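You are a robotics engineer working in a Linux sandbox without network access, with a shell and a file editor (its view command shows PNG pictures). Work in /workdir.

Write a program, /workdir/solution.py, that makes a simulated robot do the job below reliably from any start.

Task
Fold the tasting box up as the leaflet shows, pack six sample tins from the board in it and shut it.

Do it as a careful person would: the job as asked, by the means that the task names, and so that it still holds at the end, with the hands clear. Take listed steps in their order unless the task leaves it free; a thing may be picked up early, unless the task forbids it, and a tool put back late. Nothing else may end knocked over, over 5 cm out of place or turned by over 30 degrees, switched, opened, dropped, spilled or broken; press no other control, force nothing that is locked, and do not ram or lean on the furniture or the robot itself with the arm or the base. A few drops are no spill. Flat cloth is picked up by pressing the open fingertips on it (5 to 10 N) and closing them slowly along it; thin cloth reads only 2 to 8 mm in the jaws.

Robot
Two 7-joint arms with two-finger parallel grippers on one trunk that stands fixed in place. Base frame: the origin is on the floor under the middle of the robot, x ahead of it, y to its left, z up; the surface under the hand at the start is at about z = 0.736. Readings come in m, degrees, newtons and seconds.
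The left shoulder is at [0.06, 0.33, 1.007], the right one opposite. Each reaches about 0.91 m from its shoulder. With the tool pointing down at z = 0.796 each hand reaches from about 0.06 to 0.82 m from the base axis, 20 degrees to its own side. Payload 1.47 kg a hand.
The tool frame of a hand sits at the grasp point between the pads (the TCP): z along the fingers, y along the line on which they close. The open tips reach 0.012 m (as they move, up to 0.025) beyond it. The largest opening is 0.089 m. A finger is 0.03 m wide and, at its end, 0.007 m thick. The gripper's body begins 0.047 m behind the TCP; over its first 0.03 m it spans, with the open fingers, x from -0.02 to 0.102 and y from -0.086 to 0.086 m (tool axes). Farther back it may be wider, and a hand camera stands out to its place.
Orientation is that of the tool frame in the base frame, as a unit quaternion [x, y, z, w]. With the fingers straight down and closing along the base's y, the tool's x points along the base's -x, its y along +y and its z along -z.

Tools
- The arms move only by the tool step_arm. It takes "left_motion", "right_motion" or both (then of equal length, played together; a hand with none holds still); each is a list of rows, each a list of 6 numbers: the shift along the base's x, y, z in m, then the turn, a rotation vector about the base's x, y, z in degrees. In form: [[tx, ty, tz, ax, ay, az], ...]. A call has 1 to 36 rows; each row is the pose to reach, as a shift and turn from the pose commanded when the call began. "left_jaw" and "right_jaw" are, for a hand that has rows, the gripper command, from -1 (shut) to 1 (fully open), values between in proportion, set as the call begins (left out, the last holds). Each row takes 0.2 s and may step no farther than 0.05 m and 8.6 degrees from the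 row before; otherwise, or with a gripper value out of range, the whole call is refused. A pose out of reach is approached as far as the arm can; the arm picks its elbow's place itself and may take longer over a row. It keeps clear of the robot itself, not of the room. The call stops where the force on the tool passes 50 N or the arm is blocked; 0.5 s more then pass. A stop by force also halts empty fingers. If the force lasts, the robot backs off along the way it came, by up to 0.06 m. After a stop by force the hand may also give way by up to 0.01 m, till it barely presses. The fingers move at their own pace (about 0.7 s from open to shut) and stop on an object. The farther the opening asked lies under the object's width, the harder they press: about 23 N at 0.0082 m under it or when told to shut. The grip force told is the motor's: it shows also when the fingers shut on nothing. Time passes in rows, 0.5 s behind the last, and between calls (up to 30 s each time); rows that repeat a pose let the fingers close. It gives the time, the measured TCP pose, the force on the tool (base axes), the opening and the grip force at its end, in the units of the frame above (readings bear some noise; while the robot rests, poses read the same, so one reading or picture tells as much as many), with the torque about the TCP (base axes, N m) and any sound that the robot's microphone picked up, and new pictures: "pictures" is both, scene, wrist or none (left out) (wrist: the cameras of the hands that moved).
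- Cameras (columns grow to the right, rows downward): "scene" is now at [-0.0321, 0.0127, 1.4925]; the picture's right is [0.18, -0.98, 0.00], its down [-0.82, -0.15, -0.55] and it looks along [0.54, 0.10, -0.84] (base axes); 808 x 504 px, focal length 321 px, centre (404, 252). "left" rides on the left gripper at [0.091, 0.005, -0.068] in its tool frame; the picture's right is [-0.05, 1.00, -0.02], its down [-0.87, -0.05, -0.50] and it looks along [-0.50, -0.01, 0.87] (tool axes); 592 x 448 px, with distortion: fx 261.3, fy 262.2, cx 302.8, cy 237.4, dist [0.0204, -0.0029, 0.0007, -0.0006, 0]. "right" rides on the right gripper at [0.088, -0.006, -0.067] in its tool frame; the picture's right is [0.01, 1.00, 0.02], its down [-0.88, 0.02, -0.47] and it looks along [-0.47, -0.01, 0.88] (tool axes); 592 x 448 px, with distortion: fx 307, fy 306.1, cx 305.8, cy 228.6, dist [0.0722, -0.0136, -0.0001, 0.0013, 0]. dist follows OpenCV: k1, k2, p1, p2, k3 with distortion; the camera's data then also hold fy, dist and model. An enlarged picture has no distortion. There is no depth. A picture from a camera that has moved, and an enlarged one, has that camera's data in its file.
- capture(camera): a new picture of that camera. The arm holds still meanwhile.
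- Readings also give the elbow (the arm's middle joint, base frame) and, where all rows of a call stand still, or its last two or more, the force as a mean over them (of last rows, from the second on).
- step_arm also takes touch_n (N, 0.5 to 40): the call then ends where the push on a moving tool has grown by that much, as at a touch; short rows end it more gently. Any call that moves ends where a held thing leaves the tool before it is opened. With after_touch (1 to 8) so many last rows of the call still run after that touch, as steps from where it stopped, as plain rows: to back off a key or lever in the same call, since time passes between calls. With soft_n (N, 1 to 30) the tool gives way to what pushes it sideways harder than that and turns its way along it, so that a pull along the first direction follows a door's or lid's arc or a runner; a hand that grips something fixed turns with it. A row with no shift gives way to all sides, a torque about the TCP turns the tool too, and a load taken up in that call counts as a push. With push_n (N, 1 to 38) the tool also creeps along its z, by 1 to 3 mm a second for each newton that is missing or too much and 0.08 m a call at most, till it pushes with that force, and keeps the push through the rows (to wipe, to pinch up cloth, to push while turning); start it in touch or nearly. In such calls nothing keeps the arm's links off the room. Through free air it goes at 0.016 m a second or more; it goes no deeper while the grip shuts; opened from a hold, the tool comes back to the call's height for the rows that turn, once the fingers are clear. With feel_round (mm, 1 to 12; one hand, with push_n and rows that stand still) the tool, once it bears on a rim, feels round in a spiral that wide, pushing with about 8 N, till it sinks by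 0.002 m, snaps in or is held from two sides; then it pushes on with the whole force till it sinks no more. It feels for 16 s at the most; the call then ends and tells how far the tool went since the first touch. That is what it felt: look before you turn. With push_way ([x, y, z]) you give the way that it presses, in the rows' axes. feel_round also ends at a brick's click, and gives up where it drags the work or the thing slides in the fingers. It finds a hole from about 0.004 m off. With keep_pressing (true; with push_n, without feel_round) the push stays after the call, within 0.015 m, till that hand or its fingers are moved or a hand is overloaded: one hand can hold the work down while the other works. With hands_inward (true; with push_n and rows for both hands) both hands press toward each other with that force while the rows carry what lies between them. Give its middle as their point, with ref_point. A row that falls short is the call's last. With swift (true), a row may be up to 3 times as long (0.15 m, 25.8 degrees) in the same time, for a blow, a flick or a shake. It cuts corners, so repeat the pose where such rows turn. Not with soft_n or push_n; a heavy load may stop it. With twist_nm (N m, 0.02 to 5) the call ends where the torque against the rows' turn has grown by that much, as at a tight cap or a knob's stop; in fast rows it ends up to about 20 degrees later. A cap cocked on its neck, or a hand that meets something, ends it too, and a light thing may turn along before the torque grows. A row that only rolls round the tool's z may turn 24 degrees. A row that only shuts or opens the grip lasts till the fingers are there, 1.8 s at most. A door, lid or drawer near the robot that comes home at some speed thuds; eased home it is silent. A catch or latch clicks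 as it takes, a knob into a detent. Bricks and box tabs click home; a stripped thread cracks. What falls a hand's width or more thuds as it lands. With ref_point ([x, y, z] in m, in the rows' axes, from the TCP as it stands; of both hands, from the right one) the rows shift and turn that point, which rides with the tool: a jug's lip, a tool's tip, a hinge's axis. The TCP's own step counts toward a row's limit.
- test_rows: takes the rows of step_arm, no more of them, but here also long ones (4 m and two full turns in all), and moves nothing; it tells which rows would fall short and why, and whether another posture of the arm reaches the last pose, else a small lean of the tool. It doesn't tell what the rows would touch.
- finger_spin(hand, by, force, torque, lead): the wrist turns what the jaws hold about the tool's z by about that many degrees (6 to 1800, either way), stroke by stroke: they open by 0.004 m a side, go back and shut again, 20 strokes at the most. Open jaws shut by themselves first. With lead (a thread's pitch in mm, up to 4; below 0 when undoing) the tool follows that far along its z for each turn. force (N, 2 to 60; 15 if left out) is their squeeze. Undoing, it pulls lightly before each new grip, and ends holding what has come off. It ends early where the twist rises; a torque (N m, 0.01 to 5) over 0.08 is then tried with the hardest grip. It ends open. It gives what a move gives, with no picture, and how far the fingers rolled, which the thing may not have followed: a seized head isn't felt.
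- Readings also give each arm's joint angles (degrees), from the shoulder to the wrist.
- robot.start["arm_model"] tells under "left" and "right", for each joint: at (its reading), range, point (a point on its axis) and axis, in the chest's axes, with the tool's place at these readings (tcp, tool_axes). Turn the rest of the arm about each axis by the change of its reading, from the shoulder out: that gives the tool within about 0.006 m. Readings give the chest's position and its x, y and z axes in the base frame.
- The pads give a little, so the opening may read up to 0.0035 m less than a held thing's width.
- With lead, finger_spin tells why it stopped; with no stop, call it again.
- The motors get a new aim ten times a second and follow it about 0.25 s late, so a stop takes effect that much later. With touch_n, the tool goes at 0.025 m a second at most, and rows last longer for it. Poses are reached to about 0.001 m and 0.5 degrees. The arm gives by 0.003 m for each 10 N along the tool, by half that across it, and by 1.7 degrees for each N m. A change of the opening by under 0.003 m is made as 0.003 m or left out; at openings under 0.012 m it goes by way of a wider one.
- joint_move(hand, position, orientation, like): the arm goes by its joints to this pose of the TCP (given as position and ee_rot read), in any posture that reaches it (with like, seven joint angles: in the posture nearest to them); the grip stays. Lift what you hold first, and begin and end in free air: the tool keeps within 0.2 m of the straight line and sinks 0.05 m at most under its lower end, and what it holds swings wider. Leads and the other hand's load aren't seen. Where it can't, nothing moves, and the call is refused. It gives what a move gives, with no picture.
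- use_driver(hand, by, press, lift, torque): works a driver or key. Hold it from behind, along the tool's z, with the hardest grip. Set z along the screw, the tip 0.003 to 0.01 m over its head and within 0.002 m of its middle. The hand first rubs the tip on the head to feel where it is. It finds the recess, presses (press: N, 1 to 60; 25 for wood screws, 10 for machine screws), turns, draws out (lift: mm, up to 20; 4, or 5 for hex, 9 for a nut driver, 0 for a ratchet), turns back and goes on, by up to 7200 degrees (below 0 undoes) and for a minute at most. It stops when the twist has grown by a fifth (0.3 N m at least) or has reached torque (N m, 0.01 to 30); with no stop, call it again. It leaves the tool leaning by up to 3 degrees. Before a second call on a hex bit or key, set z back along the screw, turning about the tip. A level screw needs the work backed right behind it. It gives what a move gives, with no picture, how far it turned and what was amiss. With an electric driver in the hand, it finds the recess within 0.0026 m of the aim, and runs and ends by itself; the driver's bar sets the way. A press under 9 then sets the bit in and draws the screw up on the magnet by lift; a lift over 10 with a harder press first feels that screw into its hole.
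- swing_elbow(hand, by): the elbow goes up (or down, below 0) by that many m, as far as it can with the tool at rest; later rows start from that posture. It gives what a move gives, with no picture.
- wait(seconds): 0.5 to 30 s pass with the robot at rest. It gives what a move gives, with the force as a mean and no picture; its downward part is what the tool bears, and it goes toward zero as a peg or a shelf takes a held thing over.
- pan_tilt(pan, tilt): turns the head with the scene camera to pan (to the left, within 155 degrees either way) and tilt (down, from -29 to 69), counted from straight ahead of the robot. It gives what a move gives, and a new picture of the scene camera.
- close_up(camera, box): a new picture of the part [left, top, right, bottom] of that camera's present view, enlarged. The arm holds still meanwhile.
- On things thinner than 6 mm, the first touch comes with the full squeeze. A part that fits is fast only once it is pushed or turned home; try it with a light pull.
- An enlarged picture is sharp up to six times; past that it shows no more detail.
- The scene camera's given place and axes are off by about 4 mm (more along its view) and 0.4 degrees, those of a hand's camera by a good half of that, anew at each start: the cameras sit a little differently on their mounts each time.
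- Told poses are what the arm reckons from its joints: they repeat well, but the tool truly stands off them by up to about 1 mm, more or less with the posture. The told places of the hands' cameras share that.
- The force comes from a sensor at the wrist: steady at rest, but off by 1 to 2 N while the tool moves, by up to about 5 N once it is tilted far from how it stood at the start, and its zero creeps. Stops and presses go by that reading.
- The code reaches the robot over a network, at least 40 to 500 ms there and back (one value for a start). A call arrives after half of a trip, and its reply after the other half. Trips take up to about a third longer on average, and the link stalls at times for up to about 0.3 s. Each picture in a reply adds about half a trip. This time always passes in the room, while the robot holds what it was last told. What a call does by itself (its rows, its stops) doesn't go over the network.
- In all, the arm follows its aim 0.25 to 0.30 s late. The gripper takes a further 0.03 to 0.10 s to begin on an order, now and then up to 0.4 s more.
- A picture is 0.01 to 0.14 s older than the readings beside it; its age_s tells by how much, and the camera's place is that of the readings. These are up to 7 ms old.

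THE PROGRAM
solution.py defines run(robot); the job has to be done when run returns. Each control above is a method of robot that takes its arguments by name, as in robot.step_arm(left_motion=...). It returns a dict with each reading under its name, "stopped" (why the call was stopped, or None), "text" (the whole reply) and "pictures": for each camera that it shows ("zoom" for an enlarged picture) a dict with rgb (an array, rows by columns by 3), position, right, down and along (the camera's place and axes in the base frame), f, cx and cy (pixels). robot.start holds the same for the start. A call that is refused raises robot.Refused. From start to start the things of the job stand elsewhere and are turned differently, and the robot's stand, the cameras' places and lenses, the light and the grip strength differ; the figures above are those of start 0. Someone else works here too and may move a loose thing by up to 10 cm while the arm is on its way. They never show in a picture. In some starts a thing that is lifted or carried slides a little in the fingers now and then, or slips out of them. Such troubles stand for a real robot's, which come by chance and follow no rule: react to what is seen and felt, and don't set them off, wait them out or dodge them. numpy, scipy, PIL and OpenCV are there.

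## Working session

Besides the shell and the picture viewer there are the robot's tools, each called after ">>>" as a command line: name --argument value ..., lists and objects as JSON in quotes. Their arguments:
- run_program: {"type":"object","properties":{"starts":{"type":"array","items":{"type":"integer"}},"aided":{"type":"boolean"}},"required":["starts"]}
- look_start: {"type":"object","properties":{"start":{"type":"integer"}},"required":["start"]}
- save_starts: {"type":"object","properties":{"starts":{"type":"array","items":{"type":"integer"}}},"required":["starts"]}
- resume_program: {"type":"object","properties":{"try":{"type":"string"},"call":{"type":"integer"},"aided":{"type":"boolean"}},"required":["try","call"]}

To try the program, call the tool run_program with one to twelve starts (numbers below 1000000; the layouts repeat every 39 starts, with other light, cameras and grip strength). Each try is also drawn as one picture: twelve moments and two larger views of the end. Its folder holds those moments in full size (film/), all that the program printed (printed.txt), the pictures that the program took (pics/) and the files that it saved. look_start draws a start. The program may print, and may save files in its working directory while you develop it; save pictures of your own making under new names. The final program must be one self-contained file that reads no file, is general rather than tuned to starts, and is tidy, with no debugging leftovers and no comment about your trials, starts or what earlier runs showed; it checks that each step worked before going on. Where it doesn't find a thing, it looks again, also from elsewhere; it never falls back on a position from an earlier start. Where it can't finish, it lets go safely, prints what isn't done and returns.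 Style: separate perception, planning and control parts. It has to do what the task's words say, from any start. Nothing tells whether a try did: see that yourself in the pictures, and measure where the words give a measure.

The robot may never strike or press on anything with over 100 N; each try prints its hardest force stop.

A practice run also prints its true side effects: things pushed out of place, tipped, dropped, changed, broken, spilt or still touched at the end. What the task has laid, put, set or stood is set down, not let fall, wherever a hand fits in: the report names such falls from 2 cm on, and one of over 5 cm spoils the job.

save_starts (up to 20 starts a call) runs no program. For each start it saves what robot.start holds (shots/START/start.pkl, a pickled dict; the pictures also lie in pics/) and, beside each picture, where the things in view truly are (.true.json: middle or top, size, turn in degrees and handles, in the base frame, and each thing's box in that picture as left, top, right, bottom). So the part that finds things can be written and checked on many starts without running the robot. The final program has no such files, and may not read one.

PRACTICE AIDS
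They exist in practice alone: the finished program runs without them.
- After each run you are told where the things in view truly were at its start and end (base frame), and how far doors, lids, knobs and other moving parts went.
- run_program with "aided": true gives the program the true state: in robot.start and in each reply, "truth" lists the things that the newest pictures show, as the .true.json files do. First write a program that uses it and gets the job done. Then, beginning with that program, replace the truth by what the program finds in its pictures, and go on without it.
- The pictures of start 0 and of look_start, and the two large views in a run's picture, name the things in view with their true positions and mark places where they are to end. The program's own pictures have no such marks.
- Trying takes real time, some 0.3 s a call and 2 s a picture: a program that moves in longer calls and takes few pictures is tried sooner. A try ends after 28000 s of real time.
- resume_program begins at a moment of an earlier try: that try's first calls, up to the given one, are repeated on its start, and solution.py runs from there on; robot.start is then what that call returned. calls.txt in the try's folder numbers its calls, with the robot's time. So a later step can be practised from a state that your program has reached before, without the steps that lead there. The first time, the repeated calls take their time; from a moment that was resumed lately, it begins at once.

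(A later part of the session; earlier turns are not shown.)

```bash
cd /workdir; cat src/e_job.py
```

```text
# ======================================================================================
# Control: the job
# ======================================================================================

class Job:
    """The steps of the job. The box lies with its lid to the left, and its front toward the tins."""

    GAZES = ((18, 53), (0, 48), (35, 58))

    def __init__(self, robot):
        self.robot, self.rig = robot, Rig(robot)
        self.left, self.right = self.rig.arms
        self.eyes = Eyes(robot, self.rig.solids)
        self.box = Box((500, 150, 738), 90)
        self.gaze = self.holding = self.anchor = self.stands = None

    # ---- moving in the box frame

    def go(self, arm, *way, **options):
        """Move through poses of the box frame; a stop on the way is a failure unless a touch was sought."""
        stopped = arm.go(*[self.box.pose(pose) for pose in way], **options)
        if stopped and "touch_n" not in options:
            raise Failure(f"the {arm.name} hand was stopped: {stopped}")
        return stopped

    def hover(self, arm, pose, gap=None, height=105):
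        arm.travel(self.box.pose(pose), self.box.level + height, gap)

    def approach(self, arm, pose, gap, height=105):
        """Come down on a pose from above, after a last look at the box."""
        self.hover(arm, pose, gap, height)
        self.relocate(strictly=self.holding is None)
        self.go(arm, raised(pose, 4), pose, step=12)

    def grip(self, arm, gap):
        arm.go(arm.aim, gap=gap)

    def force(self, arm):
        return arm.force @ self.box.R

    def stand_by(self, arm):
        if self.holding and self.holding[0] is arm:
            self.holding = None
        self.hover(arm, standby_pose(self.box, arm.side))

    def note_hold(self, arm, *spot):
        self.holding, self.anchor = (arm, *spot), arm.pose.p

    def hold(self, arm, u, v, lean=35):
        """Pin the card to the table with shut fingers."""
        if self.holding != (arm, u, v):
            self.stand_by(self.rig.other(arm))
            self.holding = None
            self.approach(arm, hold_pose(arm.side, u, v, lean), 0)
            self.note_hold(arm, u, v)
            arm.go(*[arm.aim] * 5, push_n=34, soft_n=1, keep_pressing=True, push_way=[0, 0, -1])
            arm.aim = arm.pose
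            self.relocate(strictly=True)

    def let_go(self):
        """Open what is pinched and lift both hands off, the one that holds the box last."""
        last = self.holding[0] if self.holding else self.right
        for arm in (self.rig.other(last), last):
            if 1.5 < arm.gap < 19:
                self.grip(arm, arm.gap + 20)
            arm.rise(self.box.level + 125)
        self.holding = None

    def park(self, *arms):
        for arm in arms:
            arm.park(self.box.level + 170)

    # ---- looking

    def survey(self):
        """With the hands out of the way, map the table and find the box on it."""
        self.let_go()
        self.park(*self.rig.arms)
        for gaze in self.GAZES:
            if gaze != self.gaze:
                self.robot.pan_tilt(pan=gaze[0], tilt=gaze[1])
                self.gaze = gaze
            try:
                self.box = self.eyes.survey(self.box)
                return
            except Failure as trouble:
                print(f"{trouble}; looking again")
        raise Failure("the box was not found")

    def relocate(self, strictly=False):
        """Follow the box's small shifts. A hand that holds it tells most of them, as it goes along."""
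        if self.holding:
            place = self.holding[0].pose.p
            self.box, self.anchor = self.box.moved(*(place - self.anchor)[:2], 0), place
        found = self.eyes.track(self.box, 6 if self.holding else 12)
        if found is None and strictly:
            raise Failure("the box is not where it was")
        self.box = found or self.box

    def check_raised(self, name, least):
        self.box = self.eyes.best_fold(self.box, [{name: angle} for angle in range(0, 111, 5)])
        if self.box.folds[name] < least:
            raise Failure(f"the {name} stands at only {self.box.folds[name]} degrees")

    def look_down(self, arm, point, camera):
        """A picture by a hand's camera, with the fingertips at a point of the box frame."""
        self.hover(arm, placed(point, attitude(camera)), OPEN)
        self.rig.wait(0.5)
        return self.eyes.view(arm.name)

    def touch_level(self, arm):
        """The table's height, as this arm feels it through the blank."""
        pose = drag_pose(self.box, Grip(arm.side, (0, 0), True))
        self.approach(arm, raised(pose, 28), 0)
        if not self.go(arm, raised(pose, -25), touch_n=5):
            raise Failure("the table was not felt")
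        arm.go(*[arm.aim] * 5, push_n=6, push_way=[0, 0, -1])
        arm.aim, level = arm.pose, arm.tip_height - CARD
        self.relocate(strictly=True)
        self.park(arm)
        return level

    def feel_table(self):
        self.survey()
        self.box = self.box.at(np.append(self.box.origin[:2], self.touch_level(self.right)), self.box.yaw)
        self.survey()
        self.left.correct(Z * (self.touch_level(self.left) - self.box.level))

    def calibrate(self):
        """Look at the blank with all cameras, those of the hands from two opposite sides."""
        self.make_room(TRAY_WORK, (30, 40, 50, 60))
        views = [self.eyes.outline(self.box).view]
        for arm, u, way in ((self.left, 110, U), (self.right, -120, V)):
            views += [self.look_down(arm, u * U + 30 * camera + 150 * Z, camera) for camera in (-way, way)]
            self.stand_by(arm)
        before = self.box
        self.relocate(strictly=True)
        if np.linalg.norm(self.box.origin - before.origin) > 2:
            raise Failure("the blank was moved")
        self.box, error = self.eyes.calibrate(before, views)
        self.left.correct(error)

    # ---- placing the box

    def make_room(self, needs, slacks=(8, 11, 14, 18, 22, 30)):
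        """Bring the box to where both hands can work on it."""
        for slack in slacks:
            self.survey()
            goal = better_place(self.box, needs, self.eyes.table, slack)
            if goal is None:
                return
            if self.box.has_tray:
                self.carry(goal)
            else:
                self.drag(goal)
        raise Failure("the box did not get to where it can be worked on")

    def drag(self, goal):
        """Slide the blank under the fingertips of both hands."""
        slide = plan_drag(self.box, goal, self.eyes.table)
        grips = dict(zip((self.right, self.left), slide.grips))

        def move(frames, heights, step):
            ways = {arm: [frame.pose(raised(drag_pose(frame, grip), z)) for frame in frames]
                    for (arm, grip), z in zip(grips.items(), heights)}
            if self.rig.move(ways, step=step):
                raise Failure("the blank did not slide")

        for arm, grip in grips.items():
            self.hover(arm, drag_pose(self.box, grip), 0)
        self.relocate(strictly=True)
        move([self.box], (6, 6), 20)
        heights = np.array([-4.0, -4.0])
        stages = [([self.box], 3)] * 2 + [(slide.frames[k:k + 4], 20) for k in range(0, len(slide.frames), 4)]
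        for frames, step in stages:
            move(frames, heights, step)
            if min(arm.tip_height for arm in grips) < self.box.level + CARD / 3:
                return
            heights -= [(15 - arm.force[2]) / 4 for arm in grips]
        self.rig.move({arm: [arm.shifted(np.clip(arm.aim.p - arm.pose.p, -10, 10) * (1, 1, 0))] for arm in grips})

    def pinch_front(self, v):
        self.approach(self.right, pinch_pose(v), 30)
        self.grip(self.right, 0)
        if not 4 < self.right.gap < 14:
            raise Failure("the front wall is not between the fingers")
        self.note_hold(self.right)

    def carry(self, goal):
        """Slide the finished tray by its front wall."""
        slide = plan_slide(self.box, goal, [Grip(-1, (-66, 0), False)], self.eyes.table)
        self.pinch_front(0)
        self.right.go(*[frame.pose(pinch_pose(0)) for frame in slide.frames], laden=True)

    # ---- folding

    def lift_edge(self, arm, flap, top):
        """Press a finger pad on the cut edge of a flat flap, take it up by friction and let it spring back."""
        for squeeze, sink in ((12, 0.2), (14, 0.9), (16, 0.2)):
            self.approach(arm, edge_pose(flap, 0, -5, 5), EDGE_GAP)
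            arm.aim, unloaded = arm.pose, self.force(arm)
            self.go(arm, edge_pose(flap, 0, -4, -1), step=3)
            height = self.box.where(arm.pose)[2] - edge_pose(flap, 0, 0, 0).p[2] - sink
            bite = [(0, -4), (0, -1), (0, 2), (0, 4), (0, 5), (2, 6), (4, 7), (7, 8)]
            self.go(arm, *[edge_pose(flap, angle, depth, height) for angle, depth in bite])
            depth = 8 + np.clip((squeeze - (self.force(arm) - unloaded) @ flap.out) / 1.4, -1, 5)
            self.go(arm, *[edge_pose(flap, angle, depth, height) for angle in sweep(8, 36, 5)])
            if (self.force(arm) - unloaded) @ flap.out > 2:
                lack = np.clip((arm.aim.p - arm.pose.p)[2] + 2, 0, 4)
                way = [raised(edge_pose(flap, angle, depth, height), lack) for angle in (*sweep(40, top, 5), top, top)]
                self.go(arm, *way, raised(edge_pose(flap, top, -12, 0), 8))
                return
        raise Failure("the flap slips off the finger")

    def keep_bent(self, arm, pose, seconds):
        """A crease sets while it is held. The arm gives under the load, so it is sent on by what it lacks."""
        for _ in range(round(seconds / 1.5)):
            lack = np.clip(self.box.pose(pose).p - arm.pose.p, -5, 5)
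            arm.go(*[arm.shifted(lack * (np.linalg.norm(arm.force) < 25))] * 4)

    def crease(self, name, flap, peak, dwell):
        """Lift a flap, and bend it so far over that it springs back to where it is wanted."""
        arm, way = self.left, bend_way(flap, peak)
        if self.box.folds[name] < 15:
            self.lift_edge(arm, flap, 52)
            self.box = self.box.bent({name: rest_angle(52)})
        else:
            self.hover(arm, way[0], HOOK_GAP)
        self.relocate()
        self.go(arm, *way, gap=HOOK_GAP, step=15)
        self.keep_bent(arm, push_pose(flap, peak - 3, 4), dwell)
        self.go(arm, *ease_way(flap, peak))
        ears = [ear for ear, panel in PANELS.items() if panel.parent == name]
        self.box = self.box.bent({name: rest_angle(peak) + dwell, **dict.fromkeys(ears, -35)})
        self.stand_by(arm)
        self.relocate()
        self.check_raised(name, 45)

    def fold_side(self, sign):
        self.hold(self.right, -25, -45 * sign)
        self.crease(f"{SIDES[sign]} side", Flap(12, 86.5 * sign, sign * V, 48.2), 163, 6)

    def fold_ear(self, arm, sign, end, peak=163):
        """Swing an ear of an upright side in, far enough for it to stay at a right angle."""
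        def way(*angles):
            return [ear_pose(sign, end, angle) for angle in angles]

        self.approach(arm, *way(-58), 0, 95)
        if self.go(arm, *way(*sweep(-45, 60, 13)), touch_n=8):
            raise Failure("the ear is stuck")
        self.go(arm, *way(*sweep(72, peak, 13), *[peak] * 5, *sweep(peak - 18, 76, 20)), raised(*way(76), 55))
        self.box = self.box.bent({f"{SIDES[sign]} {'back' if end > 0 else 'front'} ear": 88})

    def fold_back_ear(self, sign):
        self.hold(self.right, -25, 45)
        self.fold_ear(self.left, sign, 1)

    def fold_front_ear(self, sign):
        self.hold(self.left, 45, 0)
        self.fold_ear(self.right, sign, -1)
        self.relocate()
        self.go(self.right, *nudge_way(sign))

    def fold_front_wall(self):
        arm, ways = self.right, front_up_way()
        self.hold(self.left, 45, 0)
        if self.box.folds["rim"] + self.box.folds["inner wall"] < 12:
            self.lift_edge(arm, Flap(-119.5, 0, -U, 49.5), 58)
            self.box = self.box.bent({"rim": 4, "inner wall": 15})
        else:
            self.hover(arm, ways[0][0], HOOK_GAP, 130)
        self.relocate()
        for way in ways:
            self.go(arm, *way, gap=HOOK_GAP, step=20)
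        self.box = self.box.bent(FRONT_STATES["creased"])
        arm.rise(arm.aim.p[2] + 35)
        self.stand_by(arm)
        if self.front_state() == "flat":
            raise Failure("the front wall still lies flat")

    def front_state(self):
        self.box = self.eyes.best_fold(self.box, FRONT_STATES.values())
        return next(state for state, folds in FRONT_STATES.items() if folds.items() <= self.box.folds.items())

    def roll_front_wall(self, ways):
        """Roll the inner wall over the ears, let the rim's crease set, squeeze the wall home and wipe its tabs down."""
        arm = self.right
        self.hover(arm, ways[0][0], ROLL_GAP, 135)
        for way in ways:
            self.go(arm, *way, step=15)
        self.go(arm, *[inner_pad_pose(-32, z, lean, LOCK_GAP) for z, lean in ((34, 8), (24, 0), (6, 0))], step=6, gap=LOCK_GAP)
        self.rig.wait(5)
        for _ in range(3):
            self.go(arm, *[inner_pad_pose(-59, 6, 0, 12)] * 3, step=4, gap=0)
            home = arm.gap < 13
            self.go(arm, *[inner_pad_pose(-60, 11, 0, 20)] * 2, gap=20)
            if home:
                self.go(arm, inner_pad_pose(-62, 10, 0, 20), inner_pad_pose(-62, 5, 0, 20), inner_pad_pose(-56, 5, 0, 20), step=1.5)
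                self.go(arm, inner_pad_pose(-52, 7, 0, 32), gap=32)
                return
        raise Failure("the inner wall did not go home")

    def lock_front_wall(self):
        """Bring the inner wall down behind the front wall and press its tabs into their slots."""
        arm = self.right
        self.hold(self.left, 45, 0)
        state = self.front_state()
        if state != "down":
            self.relocate()
            self.roll_front_wall(reroll_ways() if state == "curled" else roll_ways())
        self.box = self.box.squared([*FRONT_STATES["down"], "left side", "right side", "left front ear", "right front ear"])
        for v, z in ((FRONT_V, 43), (FRONT_V, 36), (47, 38), (-47, 38)):
            self.approach(arm, placed((-62, v, 56), attitude(-V)), 0, 90)
            self.go(arm, *[placed((-62, v, z), attitude(-V))] * 6, step=2)
            if self.rig.clicks >= 2:
                return
        self.stand_by(arm)
        self.front_state()
        raise Failure("the tabs did not click into their slots")

    def fold_wing(self, sign):
        self.hold(self.right, 150, -40 * sign, 26)
        self.crease(f"{SIDES[sign]} wing", Flap(197, 82.3 * sign, sign * V, 39.6), 162, 5)

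    def fold_tuck(self):
        """The front flap is left standing out a little: its spring is what holds the lid shut."""
        self.hold(self.right, 150, 40, 26)
        self.crease("tuck", Flap(245, -25, U, 41), 143, 0)

    def raise_back_wall(self):
        """Lift the lid by a wing till a finger gets under it, then push the back wall upright."""
        arm = self.left
        self.holding = None
        self.pinch_front(-35)
        if self.box.folds["back wall"] < 15:
            self.approach(arm, wing_pose(0), 24)
            self.grip(arm, 0)
            self.box = self.box.bent(LID_STATES["lifted"])
            self.go(arm, *[wing_pose(a) for a in (*sweep(0, 64, 7), *[64] * 14, *sweep(64, 28, 7))])
            self.grip(arm, 24)
            arm.go(arm.shifted(-45 * arm.aim.R[:, 2]))
        way = lid_up_way(92)
        self.hover(arm, way[0], 0, 170)
        self.relocate()
        self.go(arm, *way, step=30)
        self.rig.wait(4)
        self.go(arm, *way[::-1], step=30)
        self.box = self.box.bent(LID_STATES["raised"])
        self.stand_by(arm)
        self.check_raised("back wall", 30)
        self.let_go()

    # ---- packing

    def pack(self):
        """Fill the free places in the box, and look at it and the table again whenever something is amiss."""
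        missed = []

        def misses(tin):
            return sum(apart(tin, place) < 15 for place in missed)

        for _ in range(14):
            sights, slots = self.look_for_tins(), self.box.world(SLOTS)
            tins = self.standing_tins(*sights)
            if sum(self.box.has_room_at(tin) for tin in tins) == len(SLOTS):
                return
            tins = [tin for tin in tins if misses(tin) < 2]
            fallen = len(tins) < len(SLOTS) and next((tin for tin in self.fallen_tins(sights, tins) if misses(tin[0]) < 3), None)
            if fallen:
                missed += [] if self.rescue(*fallen, tins) else [fallen[0]]
                continue
            packed = [tin for tin in tins if min(apart(tin, slot) for slot in slots) < 7]
            loose = sorted((tin for tin in tins if min(apart(tin, slot) for slot in slots) >= 7), key=self.box.beyond_walls)
            if not loose:
                raise Failure(f"only {len(packed)} tins were found")
            while loose and len(packed) < len(SLOTS):
                tin = loose.pop(0)
                slot = emptiest(slots, packed + loose, 42)
                if not self.transfer(tin, slot, packed + loose):
                    missed.append(tin)
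                    break
                packed.append(slot)
        raise Failure("the tins did not all get into the box")

    def look_for_tins(self):
        """Pictures of the box from above and of the table, each with the rectangle to be searched in it."""
        self.park(self.left)
        above = self.look_down(self.right, 25 * U + 150 * Z, -U)
        self.park(self.right)
        self.relocate(strictly=True)
        corners = np.array([(x, y, self.box.level + 30) for x, y in product(*TIN_AREA.T)])
        return (above, self.box.origin[:2] - 150, self.box.origin[:2] + 150), (self.eyes.zoom(corners, 0), *TIN_AREA)

    def standing_tins(self, above, around):
        inside = [tin for tin in self.eyes.tins(*above, self.box) if self.box.holds(tin)]
        outside = [tin for tin in self.eyes.tins(*around, self.box) if not self.box.holds(tin) and in_reach(tin)]
        self.stands = self.stands or sorted(outside, key=self.box.beyond_walls, reverse=True)
        return inside + outside

    def transfer(self, tin, slot, others):
        """Move an upright tin to a place in the box, after a close look at it."""
        grasp = plan_grasp(tin, Z, others, self.box, self.eyes.table)
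        self.right.travel(grasp.at(tin), self.box.level + 115, grasp.gap)
        rings = find_rings(self.eyes.view(self.right.name), tin[:2] - 36, tin[:2] + 36, tin[2] + TIN_HEIGHT / 2)
        return bool(rings) and self.move_tin(grasp.at(np.append(rings[0], tin[2])), grasp.gap, slot_pose(self.box, slot), 88)

    def fallen_tins(self, sights, standing):
        """The middle and the axis of each tin that is not among the standing ones, from looks at it from three sides."""
        glints, known = [glint for sight in sights for glint in self.eyes.glints(*sight, self.box)], list(standing)
        for _, place in sorted(glints, key=lambda glint: -glint[0]):
            if in_reach(place) and all(apart(place, other) > 24 for other in known):
                known.append(place)
                views = [self.look_down(self.right, *look) for look in looks_round(self.box, place)]
                found = TinFit(views, standing).pose(place)
                if found:
                    yield found

    def rescue(self, middle, axis, others):
        """Stand a fallen tin on the board again; if it is upright after all, pack it."""
        grasp = plan_grasp(middle, axis, others, self.box, self.eyes.table)
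        if axis[2] > 0.95:
            goal = slot_pose(self.box, emptiest(self.box.world(SLOTS), others, 42))
        else:
            goal = righting_pose(self.box, emptiest(self.stands or [middle], others, 70), grasp, axis)
        self.right.travel(grasp.at(middle), self.box.level + 115, grasp.gap)
        return self.move_tin(grasp.at(middle), grasp.gap, goal, 110)

    def move_tin(self, source, gap, goal, height):
        """Grip the tin below the hand, carry it at this height and set it down. If it cannot get there, it is put back."""
        arm = self.right
        if not arm.go(raised(source, 50), raised(source, 26), step=12) and not arm.go(source, touch_n=8):
            self.grip(arm, 0)
        if not arm.laden:
            self.grip(arm, gap)
            return False
        try:
            if not self.bear(goal, height):
                return False
            self.relocate(strictly=True)
            return self.set_down(goal)
        finally:
            if self.bear(source, height):
                self.set_down(source)

    def bear(self, pose, height):
        """Carry the held tin to above a pose. Tells whether it is still held."""
        arm, above = self.right, Pose(np.append(pose.p[:2], self.box.level + height), pose.R)
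        if arm.laden:
            arm.rise(above.p[2], laden=True)
        return arm.laden and not arm.go(*arm.swing(above), step=30, laden=True)

    def set_down(self, pose):
        arm = self.right
        arm.go(raised(pose, 26), step=12, laden=True)
        if not arm.laden:
            return False
        arm.go(raised(pose, -5), touch_n=4, laden=True)
        self.grip(arm, arm.gap + 8)
        return arm.pose.p[2] < pose.p[2] + 8

    # ---- shutting

    def shut(self):
        """The left hand swings the lid down while the right one steers its front flap in."""
        left, right = self.left, self.right
        self.approach(right, front_tip_pose(-68, 52), 0)
        self.go(right, front_tip_pose(-68, 44), step=4)
        self.note_hold(right)
        way = lid_up_way(90)
        self.hover(left, way[0], 0, 170)
        self.relocate()
        self.go(left, *way, step=30)
        self.go(left, lid_pose(90, 12, 65), *[lid_pose(90, a, 62 + a / 5, 49 - 0.27 * a) for a in sweep(15, 54, 6)], step=15)
        left.go(*[left.aim] * 3, gap=STRADDLE_GAP)
        self.go(left, straddle_pose(52, 6), straddle_pose(58, 4), straddle_pose(58), step=12)
        self.box = self.box.bent({"back wall": 89, "lid": 58})
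        self.go(right, front_tip_pose(-70, 56), front_tip_pose(-105, 60), front_tip_pose(-100, 118), tuck_pose(58, 30), step=15)
        self.go(right, *[tuck_pose(58, tuck) for tuck in sweep(40, 112, 10)])
        steps = [(61, 112), (64, 112), (67, 112), (70, 113), (72, 113), (74, 113), (76, 111), (78, 108)]
        self.rig.move({left: [self.box.pose(straddle_pose(lid)) for lid, _ in steps],
                       right: [self.box.pose(tuck_pose(lid, tuck)) for lid, tuck in steps]})
        self.go(right, front_tip_pose(-75, 58), front_tip_pose(-110, 62), step=10)
        self.go(left, *[straddle_pose(lid) for lid in sweep(80, 96, 2)])
        self.rig.wait(4)
        left.go(left.shifted(55 * Z), step=5)
        self.box = self.box.bent({**LID_STATES["shut"], "tuck": 88})
        self.let_go()
        self.park(left, right)
        self.rig.wait(3)
        self.check_raised("lid", 85)

    # ---- the whole

    def attempt(self, needs, step, *args):
        """Do a step; where it fails, free the hands, see to the box's place and try again."""
        for tries_left in (3, 2, 1, 0):
            try:
                if tries_left < 3 and needs:
                    self.make_room(needs)
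                return step(*args)
            except Failure as trouble:
                if not tries_left:
                    raise
                print(f"{trouble}; trying again")

    def steps(self):
        """The job's parts, each with its steps and the room that these need."""
        tray = [(None, self.feel_table), (None, self.calibrate), (None, self.make_room, TRAY_WORK),
                *[(TRAY_WORK, self.fold_side, sign) for sign in (1, -1)],
                *[(TRAY_WORK, self.fold_back_ear, sign) for sign in (-1, 1)],
                *[(TRAY_WORK, self.fold_front_ear, sign) for sign in (1, -1)],
                (TRAY_WORK, self.fold_front_wall), (TRAY_WORK, self.lock_front_wall)]
        lid = [(None, self.make_room, LID_WORK), *[(LID_WORK, self.fold_wing, sign) for sign in (1, -1)],
               (LID_WORK, self.fold_tuck), (LID_WORK, self.raise_back_wall)]
        return {"folding the box": tray + lid, "packing the tins": [(LID_WORK, self.pack)],
                "shutting the lid": [(LID_WORK, self.shut)]}


def run(robot):
    job = Job(robot)
    parts = job.steps()
    try:
        for part, steps in list(parts.items()):
            for step in steps:
                job.attempt(*step)
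            del parts[part]
        print("The box is folded, packed and shut.")
    except (Failure, robot.Refused) as trouble:
        print(f"Gave up: {trouble}. Not done: {', '.join(parts)}.")
        job.let_go()
```

```bash
cd /workdir; cat src/b_perception.py; cat dev/drop.py; cat dev/build.sh
```

```text
# ======================================================================================
# Perception
# ======================================================================================

def lookup(image, places):
    """The image's values at (column, row) places, NaN outside of it."""
    flat = places.reshape(len(places), -1, 2).astype(np.float32)
    values = cv2.remap(image.astype(np.float32), flat, None, cv2.INTER_LINEAR, borderValue=np.nan)
    return values.reshape(places.shape[:-1])


def shadow(points, eye, level):
    """Where the rays from the eye through the points meet a level plane."""
    rays = points - eye
    return eye[:2] + rays[..., :2] * (level - eye[2]) / np.minimum(rays[..., 2:], -1e-3)


class Grid:
    """A rectangle of the table, cut into square cells."""

    def __init__(self, low, high, cell):
        self.low, self.cell = np.array(low, float), cell
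        self.points = np.stack(np.meshgrid(*[np.arange(a, b, cell) for a, b in zip(low, high)]), -1)

    def at(self, image, points):
        return lookup(image, (points[..., :2] - self.low) / self.cell)

    def cover(self, shapes):
        """Marks the cells under the convex hulls of the given sets of points."""
        mask = np.zeros(self.points.shape[:2], np.uint8)
        for points in shapes:
            places = np.clip((points[:, :2] - self.low) / self.cell, -2e4, 2e4) * 16
            cv2.fillConvexPoly(mask, cv2.convexHull(places.round().astype(np.int32)), 1, shift=4)
        return mask


TABLE = Grid((120, -520), (1080, 960), 4)


class View:
    """A picture and its camera. mount is the camera's error of place and turn, in its own axes."""

    def __init__(self, picture, mount, hiders=()):
        self.picture, self.mount, self.hiders = picture, mount, hiders
        red, green, blue = np.log(cv2.GaussianBlur(picture["rgb"].astype(np.float32), (0, 0), 0.8) + 4).transpose(2, 0, 1)
        self.warmth, self.light, self.white = red - blue, green, np.minimum(np.minimum(red, green), blue)

    def camera(self, mount=None):
        mount = self.mount if mount is None else mount
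        R = np.column_stack([self.picture[axis] for axis in ("right", "down", "along")])
        return Pose(np.array(self.picture["position"]) * 1000 + R @ mount[:3], R @ rotation(mount[3:]))

    def project(self, points):
        lens, (eye, R) = self.picture, self.camera()
        x, y, depth = np.moveaxis((points - eye) @ R, -1, 0)
        x, y = (np.clip(a / np.maximum(depth, 1), -1.6, 1.6) for a in (x, y))
        k1, k2, p1, p2, k3 = np.zeros(5) if lens.get("dist") is None else lens["dist"]
        r = x * x + y * y
        radial = 1 + r * (k1 + r * (k2 + r * k3))
        x, y = x * radial + 2 * p1 * x * y + p2 * (r + 2 * x * x), y * radial + 2 * p2 * x * y + p1 * (r + 2 * y * y)
        return np.stack([lens["cx"] + lens["f"] * x, lens["cy"] + (lens.get("fy") or lens["f"]) * y], -1) - 0.5

    def at(self, image, points, level):
        """The image's values at (x, y) points of a level plane."""
        return lookup(image, self.project(np.insert(points.astype(float), 2, level, -1)))

    def cover(self, grid, solids, level):
        """Marks the cells that lie behind the given solids."""
        eye = self.camera().p
        return grid.cover([shadow(points, eye, level) for points in solids])


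class Table:
    """A map of the table top, which is known by its even grey."""

    def __init__(self, view, level):
        self.view, self.level, self.clear = view, level, None
        warmth, light = (view.at(image, TABLE.points, level) for image in (view.warmth, view.light))
        slope = sum(ndimage.gaussian_gradient_magnitude(image, 0.8) for image in (warmth, light))
        labels, count = ndimage.label(ndimage.binary_opening(slope < 0.035, iterations=2))
        x, y = np.moveaxis(TABLE.points, -1, 0)
        middle = (labels > 0) & (np.abs(x - 560) < 180) & (np.abs(y - 250) < 450)
        middle &= warmth < np.percentile(warmth[middle], 15) + 0.1
        index = np.arange(count + 1)
        colours = np.transpose([ndimage.mean(np.nan_to_num(image), labels, index) for image in (warmth, light)])
        self.grey, self.light = colours[np.bincount(labels[middle]).argmax()]
        alike = (np.abs(colours - (self.grey, self.light)) < (0.08, 0.28)).all(1) & np.isin(index, labels[middle])
        self.bare = ndimage.binary_dilation(alike[labels], iterations=2)
        self.top = TABLE.cover([TABLE.points[self.bare]]) > 0
        self.inside = signed_distance(self.top)

    def mark_obstacles(self, box):
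        """Everything on the table but the box is to be kept clear of."""
        own = ndimage.binary_dilation(self.view.cover(TABLE, box.slabs(), self.level), iterations=3)
        self.clear = signed_distance(~ndimage.binary_opening(self.top & ~self.bare & ~own, iterations=4))


def signed_distance(mask):
    return (ndimage.distance_transform_edt(mask) - ndimage.distance_transform_edt(~mask)) * TABLE.cell


class Outline:
    """What a picture tells of the box: brown card against the grey table, seen on the table's plane."""

    CONTRAST = 0.5

    def __init__(self, view, grid, level, table):
        self.view, self.grid, self.level, self.eye = view, grid, level, view.camera().p
        warmth = view.at(view.warmth, grid.points, level)
        self.seen = np.isfinite(warmth) & (view.cover(grid, view.hiders, level) == 0)
        self.seen &= TABLE.at(table.inside, grid.points) > 0
        if table.clear is not None:
            self.seen &= TABLE.at(table.clear, grid.points) > 3
        if self.seen.sum() < 500:
            raise Failure("the box is out of sight")
        warmth -= np.percentile(warmth[self.seen], 20)
        card = np.interp(warmth / self.CONTRAST, [0.25, 0.65, 1.7, 2.1], [-1, 1, 1, 0])
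        self.card = np.where(self.seen, card, 0).astype(np.float32)

    def cover(self, box):
        return self.view.cover(self.grid, box.slabs(), self.level)

    def score(self, box):
        """The area of card that this box would explain, less the bare table that it would hide."""
        return float(self.card[self.cover(box) > 0].sum()) * self.grid.cell ** 2

    def search(self, box):
        """The best place and turn anywhere on the grid for a box that is folded like this one."""
        half, best = 320, (-np.inf, box)
        patch = Grid(box.origin[:2] - half, box.origin[:2] + half + 1, self.grid.cell)
        card = np.pad(self.card, half // self.grid.cell)
        for yaw in range(-120, 240, 4):
            shape = self.view.cover(patch, box.at(box.origin, yaw).slabs(), self.level)
            fringe = cv2.dilate(shape, np.ones((11, 11))) - shape
            pattern = (shape / shape.sum() - 0.7 * fringe / fringe.sum()).astype(np.float32)
            _, score, _, (column, row) = cv2.minMaxLoc(cv2.matchTemplate(card, pattern, cv2.TM_CCORR))
            if score > best[0]:
                best = score, box.at([*self.grid.points[row, column], self.level], yaw)
        return best[1]

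    def edges(self, box, reach):
        """Points of the box's outline, and where the picture has an edge within reach of each."""
        panel, spots = EDGE_PANELS, EDGE_SPOTS
        low, high, ahead, middle = (shadow(place(box, panel, spots[:, k]), self.eye, self.level) for k in range(4))
        along = (ahead - high) / (np.linalg.norm(ahead - high, axis=1, keepdims=True) + 1e-9)
        normal = along[:, ::-1] * (1, -1)
        normal *= np.sign(((low + high - 2 * middle) * normal).sum(1, keepdims=True))
        upper = ((high - low) * normal).sum(1, keepdims=True) > 0
        point, spots = np.where(upper, high, low), np.where(upper, spots[:, 1], spots[:, 0])

        def probe(image, offsets):
            return self.grid.at(image, point[:, None] + normal[:, None] * np.array(offsets)[:, None])

        keep = (probe(self.cover(box), (2.5, 5, 8)) < 0.5).all(1) & (probe(self.seen, (-5, 0, 5)) > 0.5).all(1)
        if keep.sum() < 20:
            raise Failure("too little of the box is in sight")
        panel, spots, point, normal, along = (a[keep] for a in (panel, spots, point, normal, along))
        blur = max(0.8, 1.3 * np.linalg.norm(box.origin - self.eye) / self.view.picture["f"])
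        offsets = np.arange(-reach - 3 * blur, reach + 3 * blur, blur / 4)
        line = point[:, None] + normal[:, None] * offsets[:, None]
        profile = np.mean([self.view.at(self.view.warmth, line + k * along[:, None], self.level) for k in (-1.5, 0, 1.5)], 0)
        fall = -ndimage.gaussian_filter1d(profile / self.CONTRAST, 4, order=1, mode="nearest") * 4
        fall = np.where(np.abs(offsets) <= reach + blur, np.nan_to_num(fall), 0)
        near = np.abs(offsets - offsets[fall.argmax(1), None]) < 2 * blur
        peak = np.maximum(fall - 0.7 * fall.max(1, keepdims=True), 0) * near
        found = point + normal * (peak @ offsets / (peak.sum(1) + 1e-9))[:, None]
        rays = (np.insert(found, 2, self.level, 1) - self.eye) @ self.view.camera().R
        return Edges(self.view, panel, spots, normal, rays, fall.max(1) > 0.1)

    def fit(self, box, span, play):
        """The box adjusted to the edges within a span of its outline, and the share of these that are then within the play."""
        doubt = np.array([span / 10, span / 10, span / 20] + [3] * len(box.loose))

        def varied(change):
            return box.moved(*change[:3]).bent({name: box.folds[name] + c for name, c in zip(box.loose, change[3:])})

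        change = np.zeros(len(doubt))
        for reach in np.geomspace(span, play + 0.5, 3):
            edges = self.edges(varied(change), reach)
            change = robust_fit(lambda c: edges.misses(varied(c)), change, doubt, reach / np.array([2, 3, 5, 5]))
        return varied(change), np.mean(edges.found & (np.abs(edges.misses(varied(change))) < play))


class Edges(namedtuple("Edges", "view panel spots normal rays found")):
    """Spots of the box's panels, each with the ray on which a camera saw the edge there."""

    FRINGE = 0.4

    def misses(self, box, mount=None):
        (eye, R), level = self.view.camera(mount), box.level
        miss = shadow(eye + self.rays @ R.T, eye, level) - shadow(place(box, self.panel, self.spots), eye, level)
        return ((miss * self.normal).sum(1) - self.FRINGE) * self.found


def edge_samples():
    """Spots along all panel edges: on the lower face, on the upper one, a step ahead, and the panel's middle."""
    panels, spots = [], []
    for index, (_, _, outline) in enumerate(PANELS.values()):
        for a, b in zip(outline, np.roll(outline, -1, 0)):
            count = int(np.linalg.norm(b - a) / 6)
            for k in range(count):
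                spot, half = a + (b - a) * (k + 0.5) / count, Z * CARD / 2
                panels.append(index)
                spots.append([spot - half, spot + half, spot + half + unit(b - a), outline.mean(0)])
    return np.array(panels), np.array(spots)


EDGE_PANELS, EDGE_SPOTS = edge_samples()


def place(box, panel, spots):
    """Where spots of the flat blank, each on its panel, are in the room."""
    p, R = (np.array(part)[panel] for part in zip(*box.panel_poses()))
    return p + np.einsum("nij,nj->ni", R, spots)


def robust_fit(misses, values, doubt, scales):
    """The values, each held near 0 by its doubt, that miss least. Misses far beyond the scale hardly pull."""
    for scale in scales:
        now = misses(values)
        slopes = np.array([(misses(values + step) - now) / 0.01 for step in 0.01 * np.eye(len(values))])
        pulls = slopes / (1 + (now / scale) ** 2)
        values = values - np.linalg.solve(pulls @ slopes.T + np.diag(doubt ** -2), pulls @ now + values / doubt ** 2)
    return values


TIN_RADIUS, TIN_HEIGHT, BOARD_HEIGHT = 18.5, 21, 10
TIN_AREA = np.array([(240, -420), (840, 380)])


def find_rings(view, low, high, level):
    """The middles of the tins' lids on a level plane. A lid has a white ring round its coloured label."""
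    grid = Grid(low, high, 1)
    white = view.at(view.white, grid.points, level)
    white[view.cover(grid, view.hiders, level) > 0] = np.nan
    white = cv2.GaussianBlur(white, (0, 0), 0.8)

    def around(radius):
        shifts = [np.float32([[1, 0, -radius * cos(a)], [0, 1, -radius * sin(a)]]) for a in range(0, 360, 20)]
        return np.array([cv2.warpAffine(white, shift, white.shape[::-1], borderValue=np.nan) for shift in shifts])

    sure, strength = np.zeros((2, *white.shape))
    for radius in (15, 16.5, 18):
        rim = around(radius)
        inward, outward = (np.clip(np.nan_to_num(rim - around(radius + d)), -0.1, 0.5) for d in (-4, 4.5))
        sure = np.maximum(sure, (inward > 0.1).mean(0) * ((outward > 0.05).mean(0) > 0.2))
        strength = np.maximum(strength, (inward + outward).mean(0))
    strength = cv2.GaussianBlur(strength, (0, 0), 1)
    peaks, rings = (sure > 0.7) & (strength > 0.2) & (strength == ndimage.maximum_filter(strength, 21)), []
    for ring in grid.points[peaks][np.argsort(-strength[peaks])]:
        if all(apart(ring, other) > 31 for other in rings):
            rings.append(ring)
    return rings


class TinFit:
    """Finds a tin in any attitude by its edges. A guess is a row: its middle and its axis, whose length is its scale."""

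    def __init__(self, views, known):
        self.views, self.known, self.random = views, known, np.random.default_rng(0)

    @staticmethod
    def edge_field(view, blur):
        """For each pixel a complex number: its angle is twice that of the slope, its size the edge's clearness."""
        down, right = np.gradient(cv2.GaussianBlur(np.log(view.picture["rgb"] + np.float32(20)), (0, 0), 0.9), axis=(0, 1))
        slope = ((right + 1j * down) ** 2).mean(2)
        slope /= np.sqrt(np.abs(slope)) + 1e-6
        size = ndimage.maximum_filter(ndimage.gaussian_filter(np.abs(slope), blur), 5)
        return np.pad(ndimage.gaussian_filter(slope, blur) / (size + 0.04), 1)

    @staticmethod
    def arcs(view, guesses):
        """How squarely each guess's label faces the camera, and a function that draws lines on the guesses."""
        middle, axis = guesses[:, None, :3], guesses[:, None, 3:]
        size, sight = np.linalg.norm(axis, axis=2, keepdims=True), view.camera().p - middle
        side = np.cross(axis, sight)
        side *= size / np.linalg.norm(side, axis=2, keepdims=True)
        front = np.cross(side, axis) / size

        def arc(angles, height, radius=1.0):
            angles = np.array(angles)[:, None]
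            return view.project(middle + TIN_RADIUS * radius * (cos(angles) * side + sin(angles) * front)
                                + TIN_HEIGHT / 2 * height * axis)

        return (axis * sight).sum(2, keepdims=True) / size / np.linalg.norm(sight, axis=2, keepdims=True), arc

    @staticmethod
    def support(field, lines):
        """How well the picture's edges follow the lines, from -1 to 1. Edges of one direction alone count little."""
        way = np.hstack([np.diff(line @ (1, 1j)) for line in lines]) + 1e-9
        middles = np.hstack([line[:, 1:] + line[:, :-1] for line in lines]) / 2
        column, row = np.clip(middles + 1.5, 0, np.array(field.shape[::-1]) - 1).astype(int).T
        found = -(field[row, column].T * way.conj() / way).real
        slant = np.angle(way / way[:, 4:5])
        one, other = (np.average(found, 1, np.abs(way) * share(slant) ** 2 + 1e-9) for share in (np.cos, np.sin))
        return (one + other + np.minimum(one, other)) / 3

    def scores(self, guesses, fields):
        total, along = 0, np.linspace(-1, 1, 4)[:, None]
        for view, field in zip(self.views, fields):
            facing, arc = self.arcs(view, guesses)
            total += self.support(field, [arc(range(0, 361, 20), np.sign(facing)), arc(range(0, 181, 20), -np.sign(facing)),
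                                          arc([0], along), arc([180], along)])
        return total / len(self.views)

    def best(self, guesses):
        """Vary the better ones of the guesses, ever more finely. Gives the best score and its guess."""
        for blur, spread in ((2.5, 2), (2.5, 1.4), (1.8, 1), (1.3, 0.6), (1, 0.3), (1, 0)):
            for tin in self.known:
                guesses = guesses[np.linalg.norm((guesses[:, :3] - tin) * (1, 1, 1.7), axis=1) > 26]
            fields = [self.edge_field(view, blur) for view in self.views]
            scores = np.concatenate([self.scores(part, fields) for part in np.array_split(guesses, len(guesses) // 5000 + 1)])
            guesses = np.repeat(guesses[np.argsort(-scores)[:300]], 20, 0)
            guesses += self.random.normal(0, spread, guesses.shape) * (1, 1, 1, 0.06, 0.06, 0.06)
            size = np.linalg.norm(guesses[:, 3:], axis=1, keepdims=True)
            guesses[:, 3:] *= np.clip(size, 0.92, 1.1) / size
        return scores.max(), guesses[0]

    def pose(self, place):
        """The middle of the tin near a place and its axis toward the label, or None."""
        count = 150000
        score, guess = self.best(np.hstack([place + self.random.uniform((-22, -22, -19), (22, 22, 15), (count, 3)),
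                                            Rotation.random(count, 0).apply(Z)]))
        label = 0
        for view in self.views:
            facing, arc = self.arcs(view, guess[None])
            face, angles = np.sign(facing), range(0, 361, 20)
            white = np.array([lookup(view.white, arc(angles, face, radius))[0] for radius in sweep(0.55, 0.88, 0.03)])
            ringed = np.mean(white[5:].max(0) - white[:5].min(0) > 0.15)
            label += facing.item() * (ringed - 0.7 * self.support(self.edge_field(view, 1), [arc(angles, face)])[0])
        self.notes = score, label
        return (guess[:3], unit(guess[3:]) * np.sign(label)) if score > 0.27 else None


class Eyes:
    """Takes the pictures and finds the table, the box and the tins in them."""

    def __init__(self, robot, hiders):
        self.robot, self.hiders = robot, hiders
        self.mounts = {camera: np.zeros(6) for camera in ("scene", "left", "right")}
        self.table, self.play = None, 6

    def view(self, camera):
        picture = self.robot.capture(camera=camera)["pictures"][camera]
        return View(picture, self.mounts[camera], self.hiders() if camera == "scene" else ())

    def zoom(self, points, margin=30):
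        """An enlarged picture of the part of the scene that holds the points."""
        wide = self.table.view
        size = np.array(wide.warmth.shape[::-1])
        places = wide.project(np.vstack([points + margin * way for way in (U, -U, V, -V)]))
        half = size / 2 * np.clip((np.ptp(places, axis=0) / size).max(), 1 / 6, 1)
        middle = np.clip((places.min(0) + places.max(0)) / 2, half, size - half)
        reply = self.robot.close_up(camera="scene", box=[int(a) for a in (*(middle - half), *(middle + half))])
        return View(reply["pictures"]["zoom"], self.mounts["scene"], self.hiders())

    def outline(self, box, view=None):
        corners = np.vstack(box.slabs() + Box(box.origin, box.yaw).slabs())
        view = view or self.zoom(corners)
        ground = shadow(corners, view.camera().p, box.level)
        return Outline(view, Grid(ground.min(0) - 40, ground.max(0) + 40, 1.5), box.level, self.table)

    def survey(self, box):
        """Map the table and find the box anywhere on it. Its big flaps may have sprung to another state."""
        self.table = Table(self.view("scene"), box.level)
        wide, best, found = Outline(self.table.view, TABLE, box.level, self.table), 0.45, None
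        states = [folds for folds in (*FRONT_STATES.values(), *LID_STATES.values()) if folds.keys() & box.loose]
        for folds in ({}, *states):
            with suppress(Failure):
                rough = wide.search(box.bent(folds))
                fitted, agreement = self.outline(rough).fit(rough, 12, self.play)
                if agreement > best:
                    best, found = agreement + 0.1, fitted
            if best > 0.8:
                break
        if found is None:
            raise Failure("the box was not found")
        self.table.mark_obstacles(found)
        return found

    def track(self, box, span):
        """Where the box is now, or None if it has moved by more than the span. Behind an arm it is taken to stay."""
        try:
            found, agreement = self.outline(box).fit(box, span, self.play)
        except Failure:
            return box
        return found if agreement > 0.55 and np.linalg.norm(found.origin - box.origin) < span + self.play else None

    def best_fold(self, box, choices):
        """The box with the choice of folds that suits the picture best; among like ones, the nearest to its own."""
        outline = self.outline(box)
        return box.bent(max(choices, key=lambda folds: outline.score(box.bent(folds))
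                            - 3 * max(abs(angle - box.folds[name]) for name, angle in folds.items())))

    def calibrate(self, box, views):
        """Find the cameras' errors from several views of the blank. Gives its true place and the left arm's error."""
        mounts = list(self.mounts.values())
        cameras = [next(k for k, mount in enumerate(mounts) if mount is view.mount) for view in views]
        doubt = np.array([[30, 30, 3], [1.3, 1.3, 0.01], [1, 1, 1], [4, 4, 8], [0.4] * 3, *[[2.2, 2.2, 3.3], [0.22] * 3] * 2])

        def misses(values):
            change, arm_error, fringe, *errors = np.split(values, [3, 6, 9, 15, 21])
            return [seen.misses(box.moved(*change + arm_error * (k == 1)), errors[k]) - fringe[k] * seen.found
                    for seen, k in zip(edges, cameras)]

        found, values = box, np.concatenate([np.zeros(9), *mounts])
        for reach in (32, 16, 8, 5):
            edges = [self.outline(found, view).edges(found, reach) for view in views]
            values = robust_fit(lambda v: np.concatenate(misses(v)), values, doubt.ravel() / 3, reach / np.array([1, 2, 3, 5, 5]))
            for mount, error in zip(mounts, values[9:].reshape(3, 6)):
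                mount[:] = error
            found = box.moved(*values[:3])
            self.table = Table(self.table.view, box.level)
            self.table.mark_obstacles(found)
        if min(np.mean(seen.found & (np.abs(miss) < 2.5)) for seen, miss in zip(edges, misses(values))) < 0.5:
            raise Failure("the cameras do not agree on the blank's place")
        self.play = 2.5
        return found, values[3:6]

    def tins(self, view, low, high, box):
        """The middles of the tins that stand upright within a rectangle."""
        level, tins = box.level + BOARD_HEIGHT + TIN_HEIGHT, []
        for ring in find_rings(view, low, high, level):
            on_table, in_box, on_board = (
                np.append(shadow(np.append(ring, level), view.camera().p, ground + TIN_HEIGHT), ground + TIN_HEIGHT / 2)
                for ground in box.level + np.array([0, CARD, BOARD_HEIGHT]))
            circle = on_board[:2] + 42 * np.array([(cos(a), sin(a)) for a in range(0, 360, 10)])
            wood = np.mean(view.at(view.warmth, circle, level - TIN_HEIGHT) > self.table.grey + 0.5) > 0.25
            if TABLE.at(self.table.inside, ring[None]) > 0 and abs(box.beyond_walls(in_box)) > 13:
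                tins.append(in_box if box.holds(in_box) else on_board if wood else on_table)
        return tins

    def glints(self, view, low, high, box):
        """Bright spots within a rectangle, each with its strength. The bare metal of a fallen tin makes one."""
        grid, level = Grid(low, high, 2), box.level + 28
        places, white = np.insert(grid.points, 2, level, -1), view.at(view.white, grid.points, level)
        seen = np.isfinite(white) & (view.cover(grid, view.hiders, level) == 0)
        free = seen & (TABLE.at(self.table.inside, places) > 5) & (box.local(places)[..., 0] < 90)
        white = ndimage.gaussian_filter(np.where(seen, white - np.percentile(white[free], 70), 0), 1.5)
        around = ndimage.percentile_filter(white, 75, footprint=np.pad(np.zeros((29, 29)), 1, constant_values=1))
        shine = (white - np.maximum(around, 0)) * free
        peaks = (shine > 0.12) & (shine == ndimage.maximum_filter(shine, 15))
        return list(zip(shine[peaks], places[peaks]))



def tweak(job):
    rng=np.random.default_rng(SEED); arm=job.right
    job.survey()
    loose=sorted(job.standing_tins(*job.look_for_tins()),key=job.box.beyond_walls)
    for k,tin in enumerate(loose):
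        where=PLAN[k]
        if where is None: continue
        if isinstance(where,int):
            job.transfer(tin,job.box.world(SLOTS[where]),loose[k+1:]); continue
        arm.travel(placed(tin+130*Z,attitude(U)),job.box.level+115,89); job.rig.wait(1)
        T=[np.array(t['centre'])*1000 for t in (job.eyes.view('right'),SPY.tins)[1]]; T.sort(key=lambda t:apart(t,tin)); tin=T[0]
        g=plan_grasp(tin,-Z,T[1:],job.box,job.eyes.table)
        arm.travel(g.at(tin),job.box.level+115,g.gap)
        u,v,yaw,z=where; d=turn(Z,yaw)@U
        spot=job.box.world((u,v,z)) if u is not None else tin+Z*10
        job.move_tin(g.at(tin),g.gap,placed(spot,job.box.R@attitude(d,-d,50),g.spot),110)
    log('LAID')
    try: job.pack()
    except Failure as e: print('FAIL',e)
    for t in SPY.tins: print(job.box.local(np.array(t['centre'])*1000),t['tilt'])
    raise SystemExit
#!/bin/bash
# build.sh [last step] [retry 0/1] [run dir, first step]   |  build.sh final
cd /workdir; cat src/a_geometry.py src/b_perception.py src/c_planning.py src/c_ways.py src/d_control.py src/e_job.py > solution.py; cp solution.py dev/full.py
if [ "$1" != final ]; then
  st="(0,None)"; [ -n "$3" ] && st=$(grep "^([0-9]*, ($4," runs/$3/states.txt | tail -1) && echo "resume $(ls -d runs/$3) at call $(echo $st | cut -d, -f1 | tr -d '(')"
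  echo -e "\n\nLAST=${1:-99}; RETRY=${2:-0}; FIRST,STATE=$st" >> solution.py; cat dev/spy.py >> solution.py
fi
cp solution.py bak/$(date +%d_%H%M%S).py; python3 -m py_compile solution.py || echo SYNTAX ERROR; date
```

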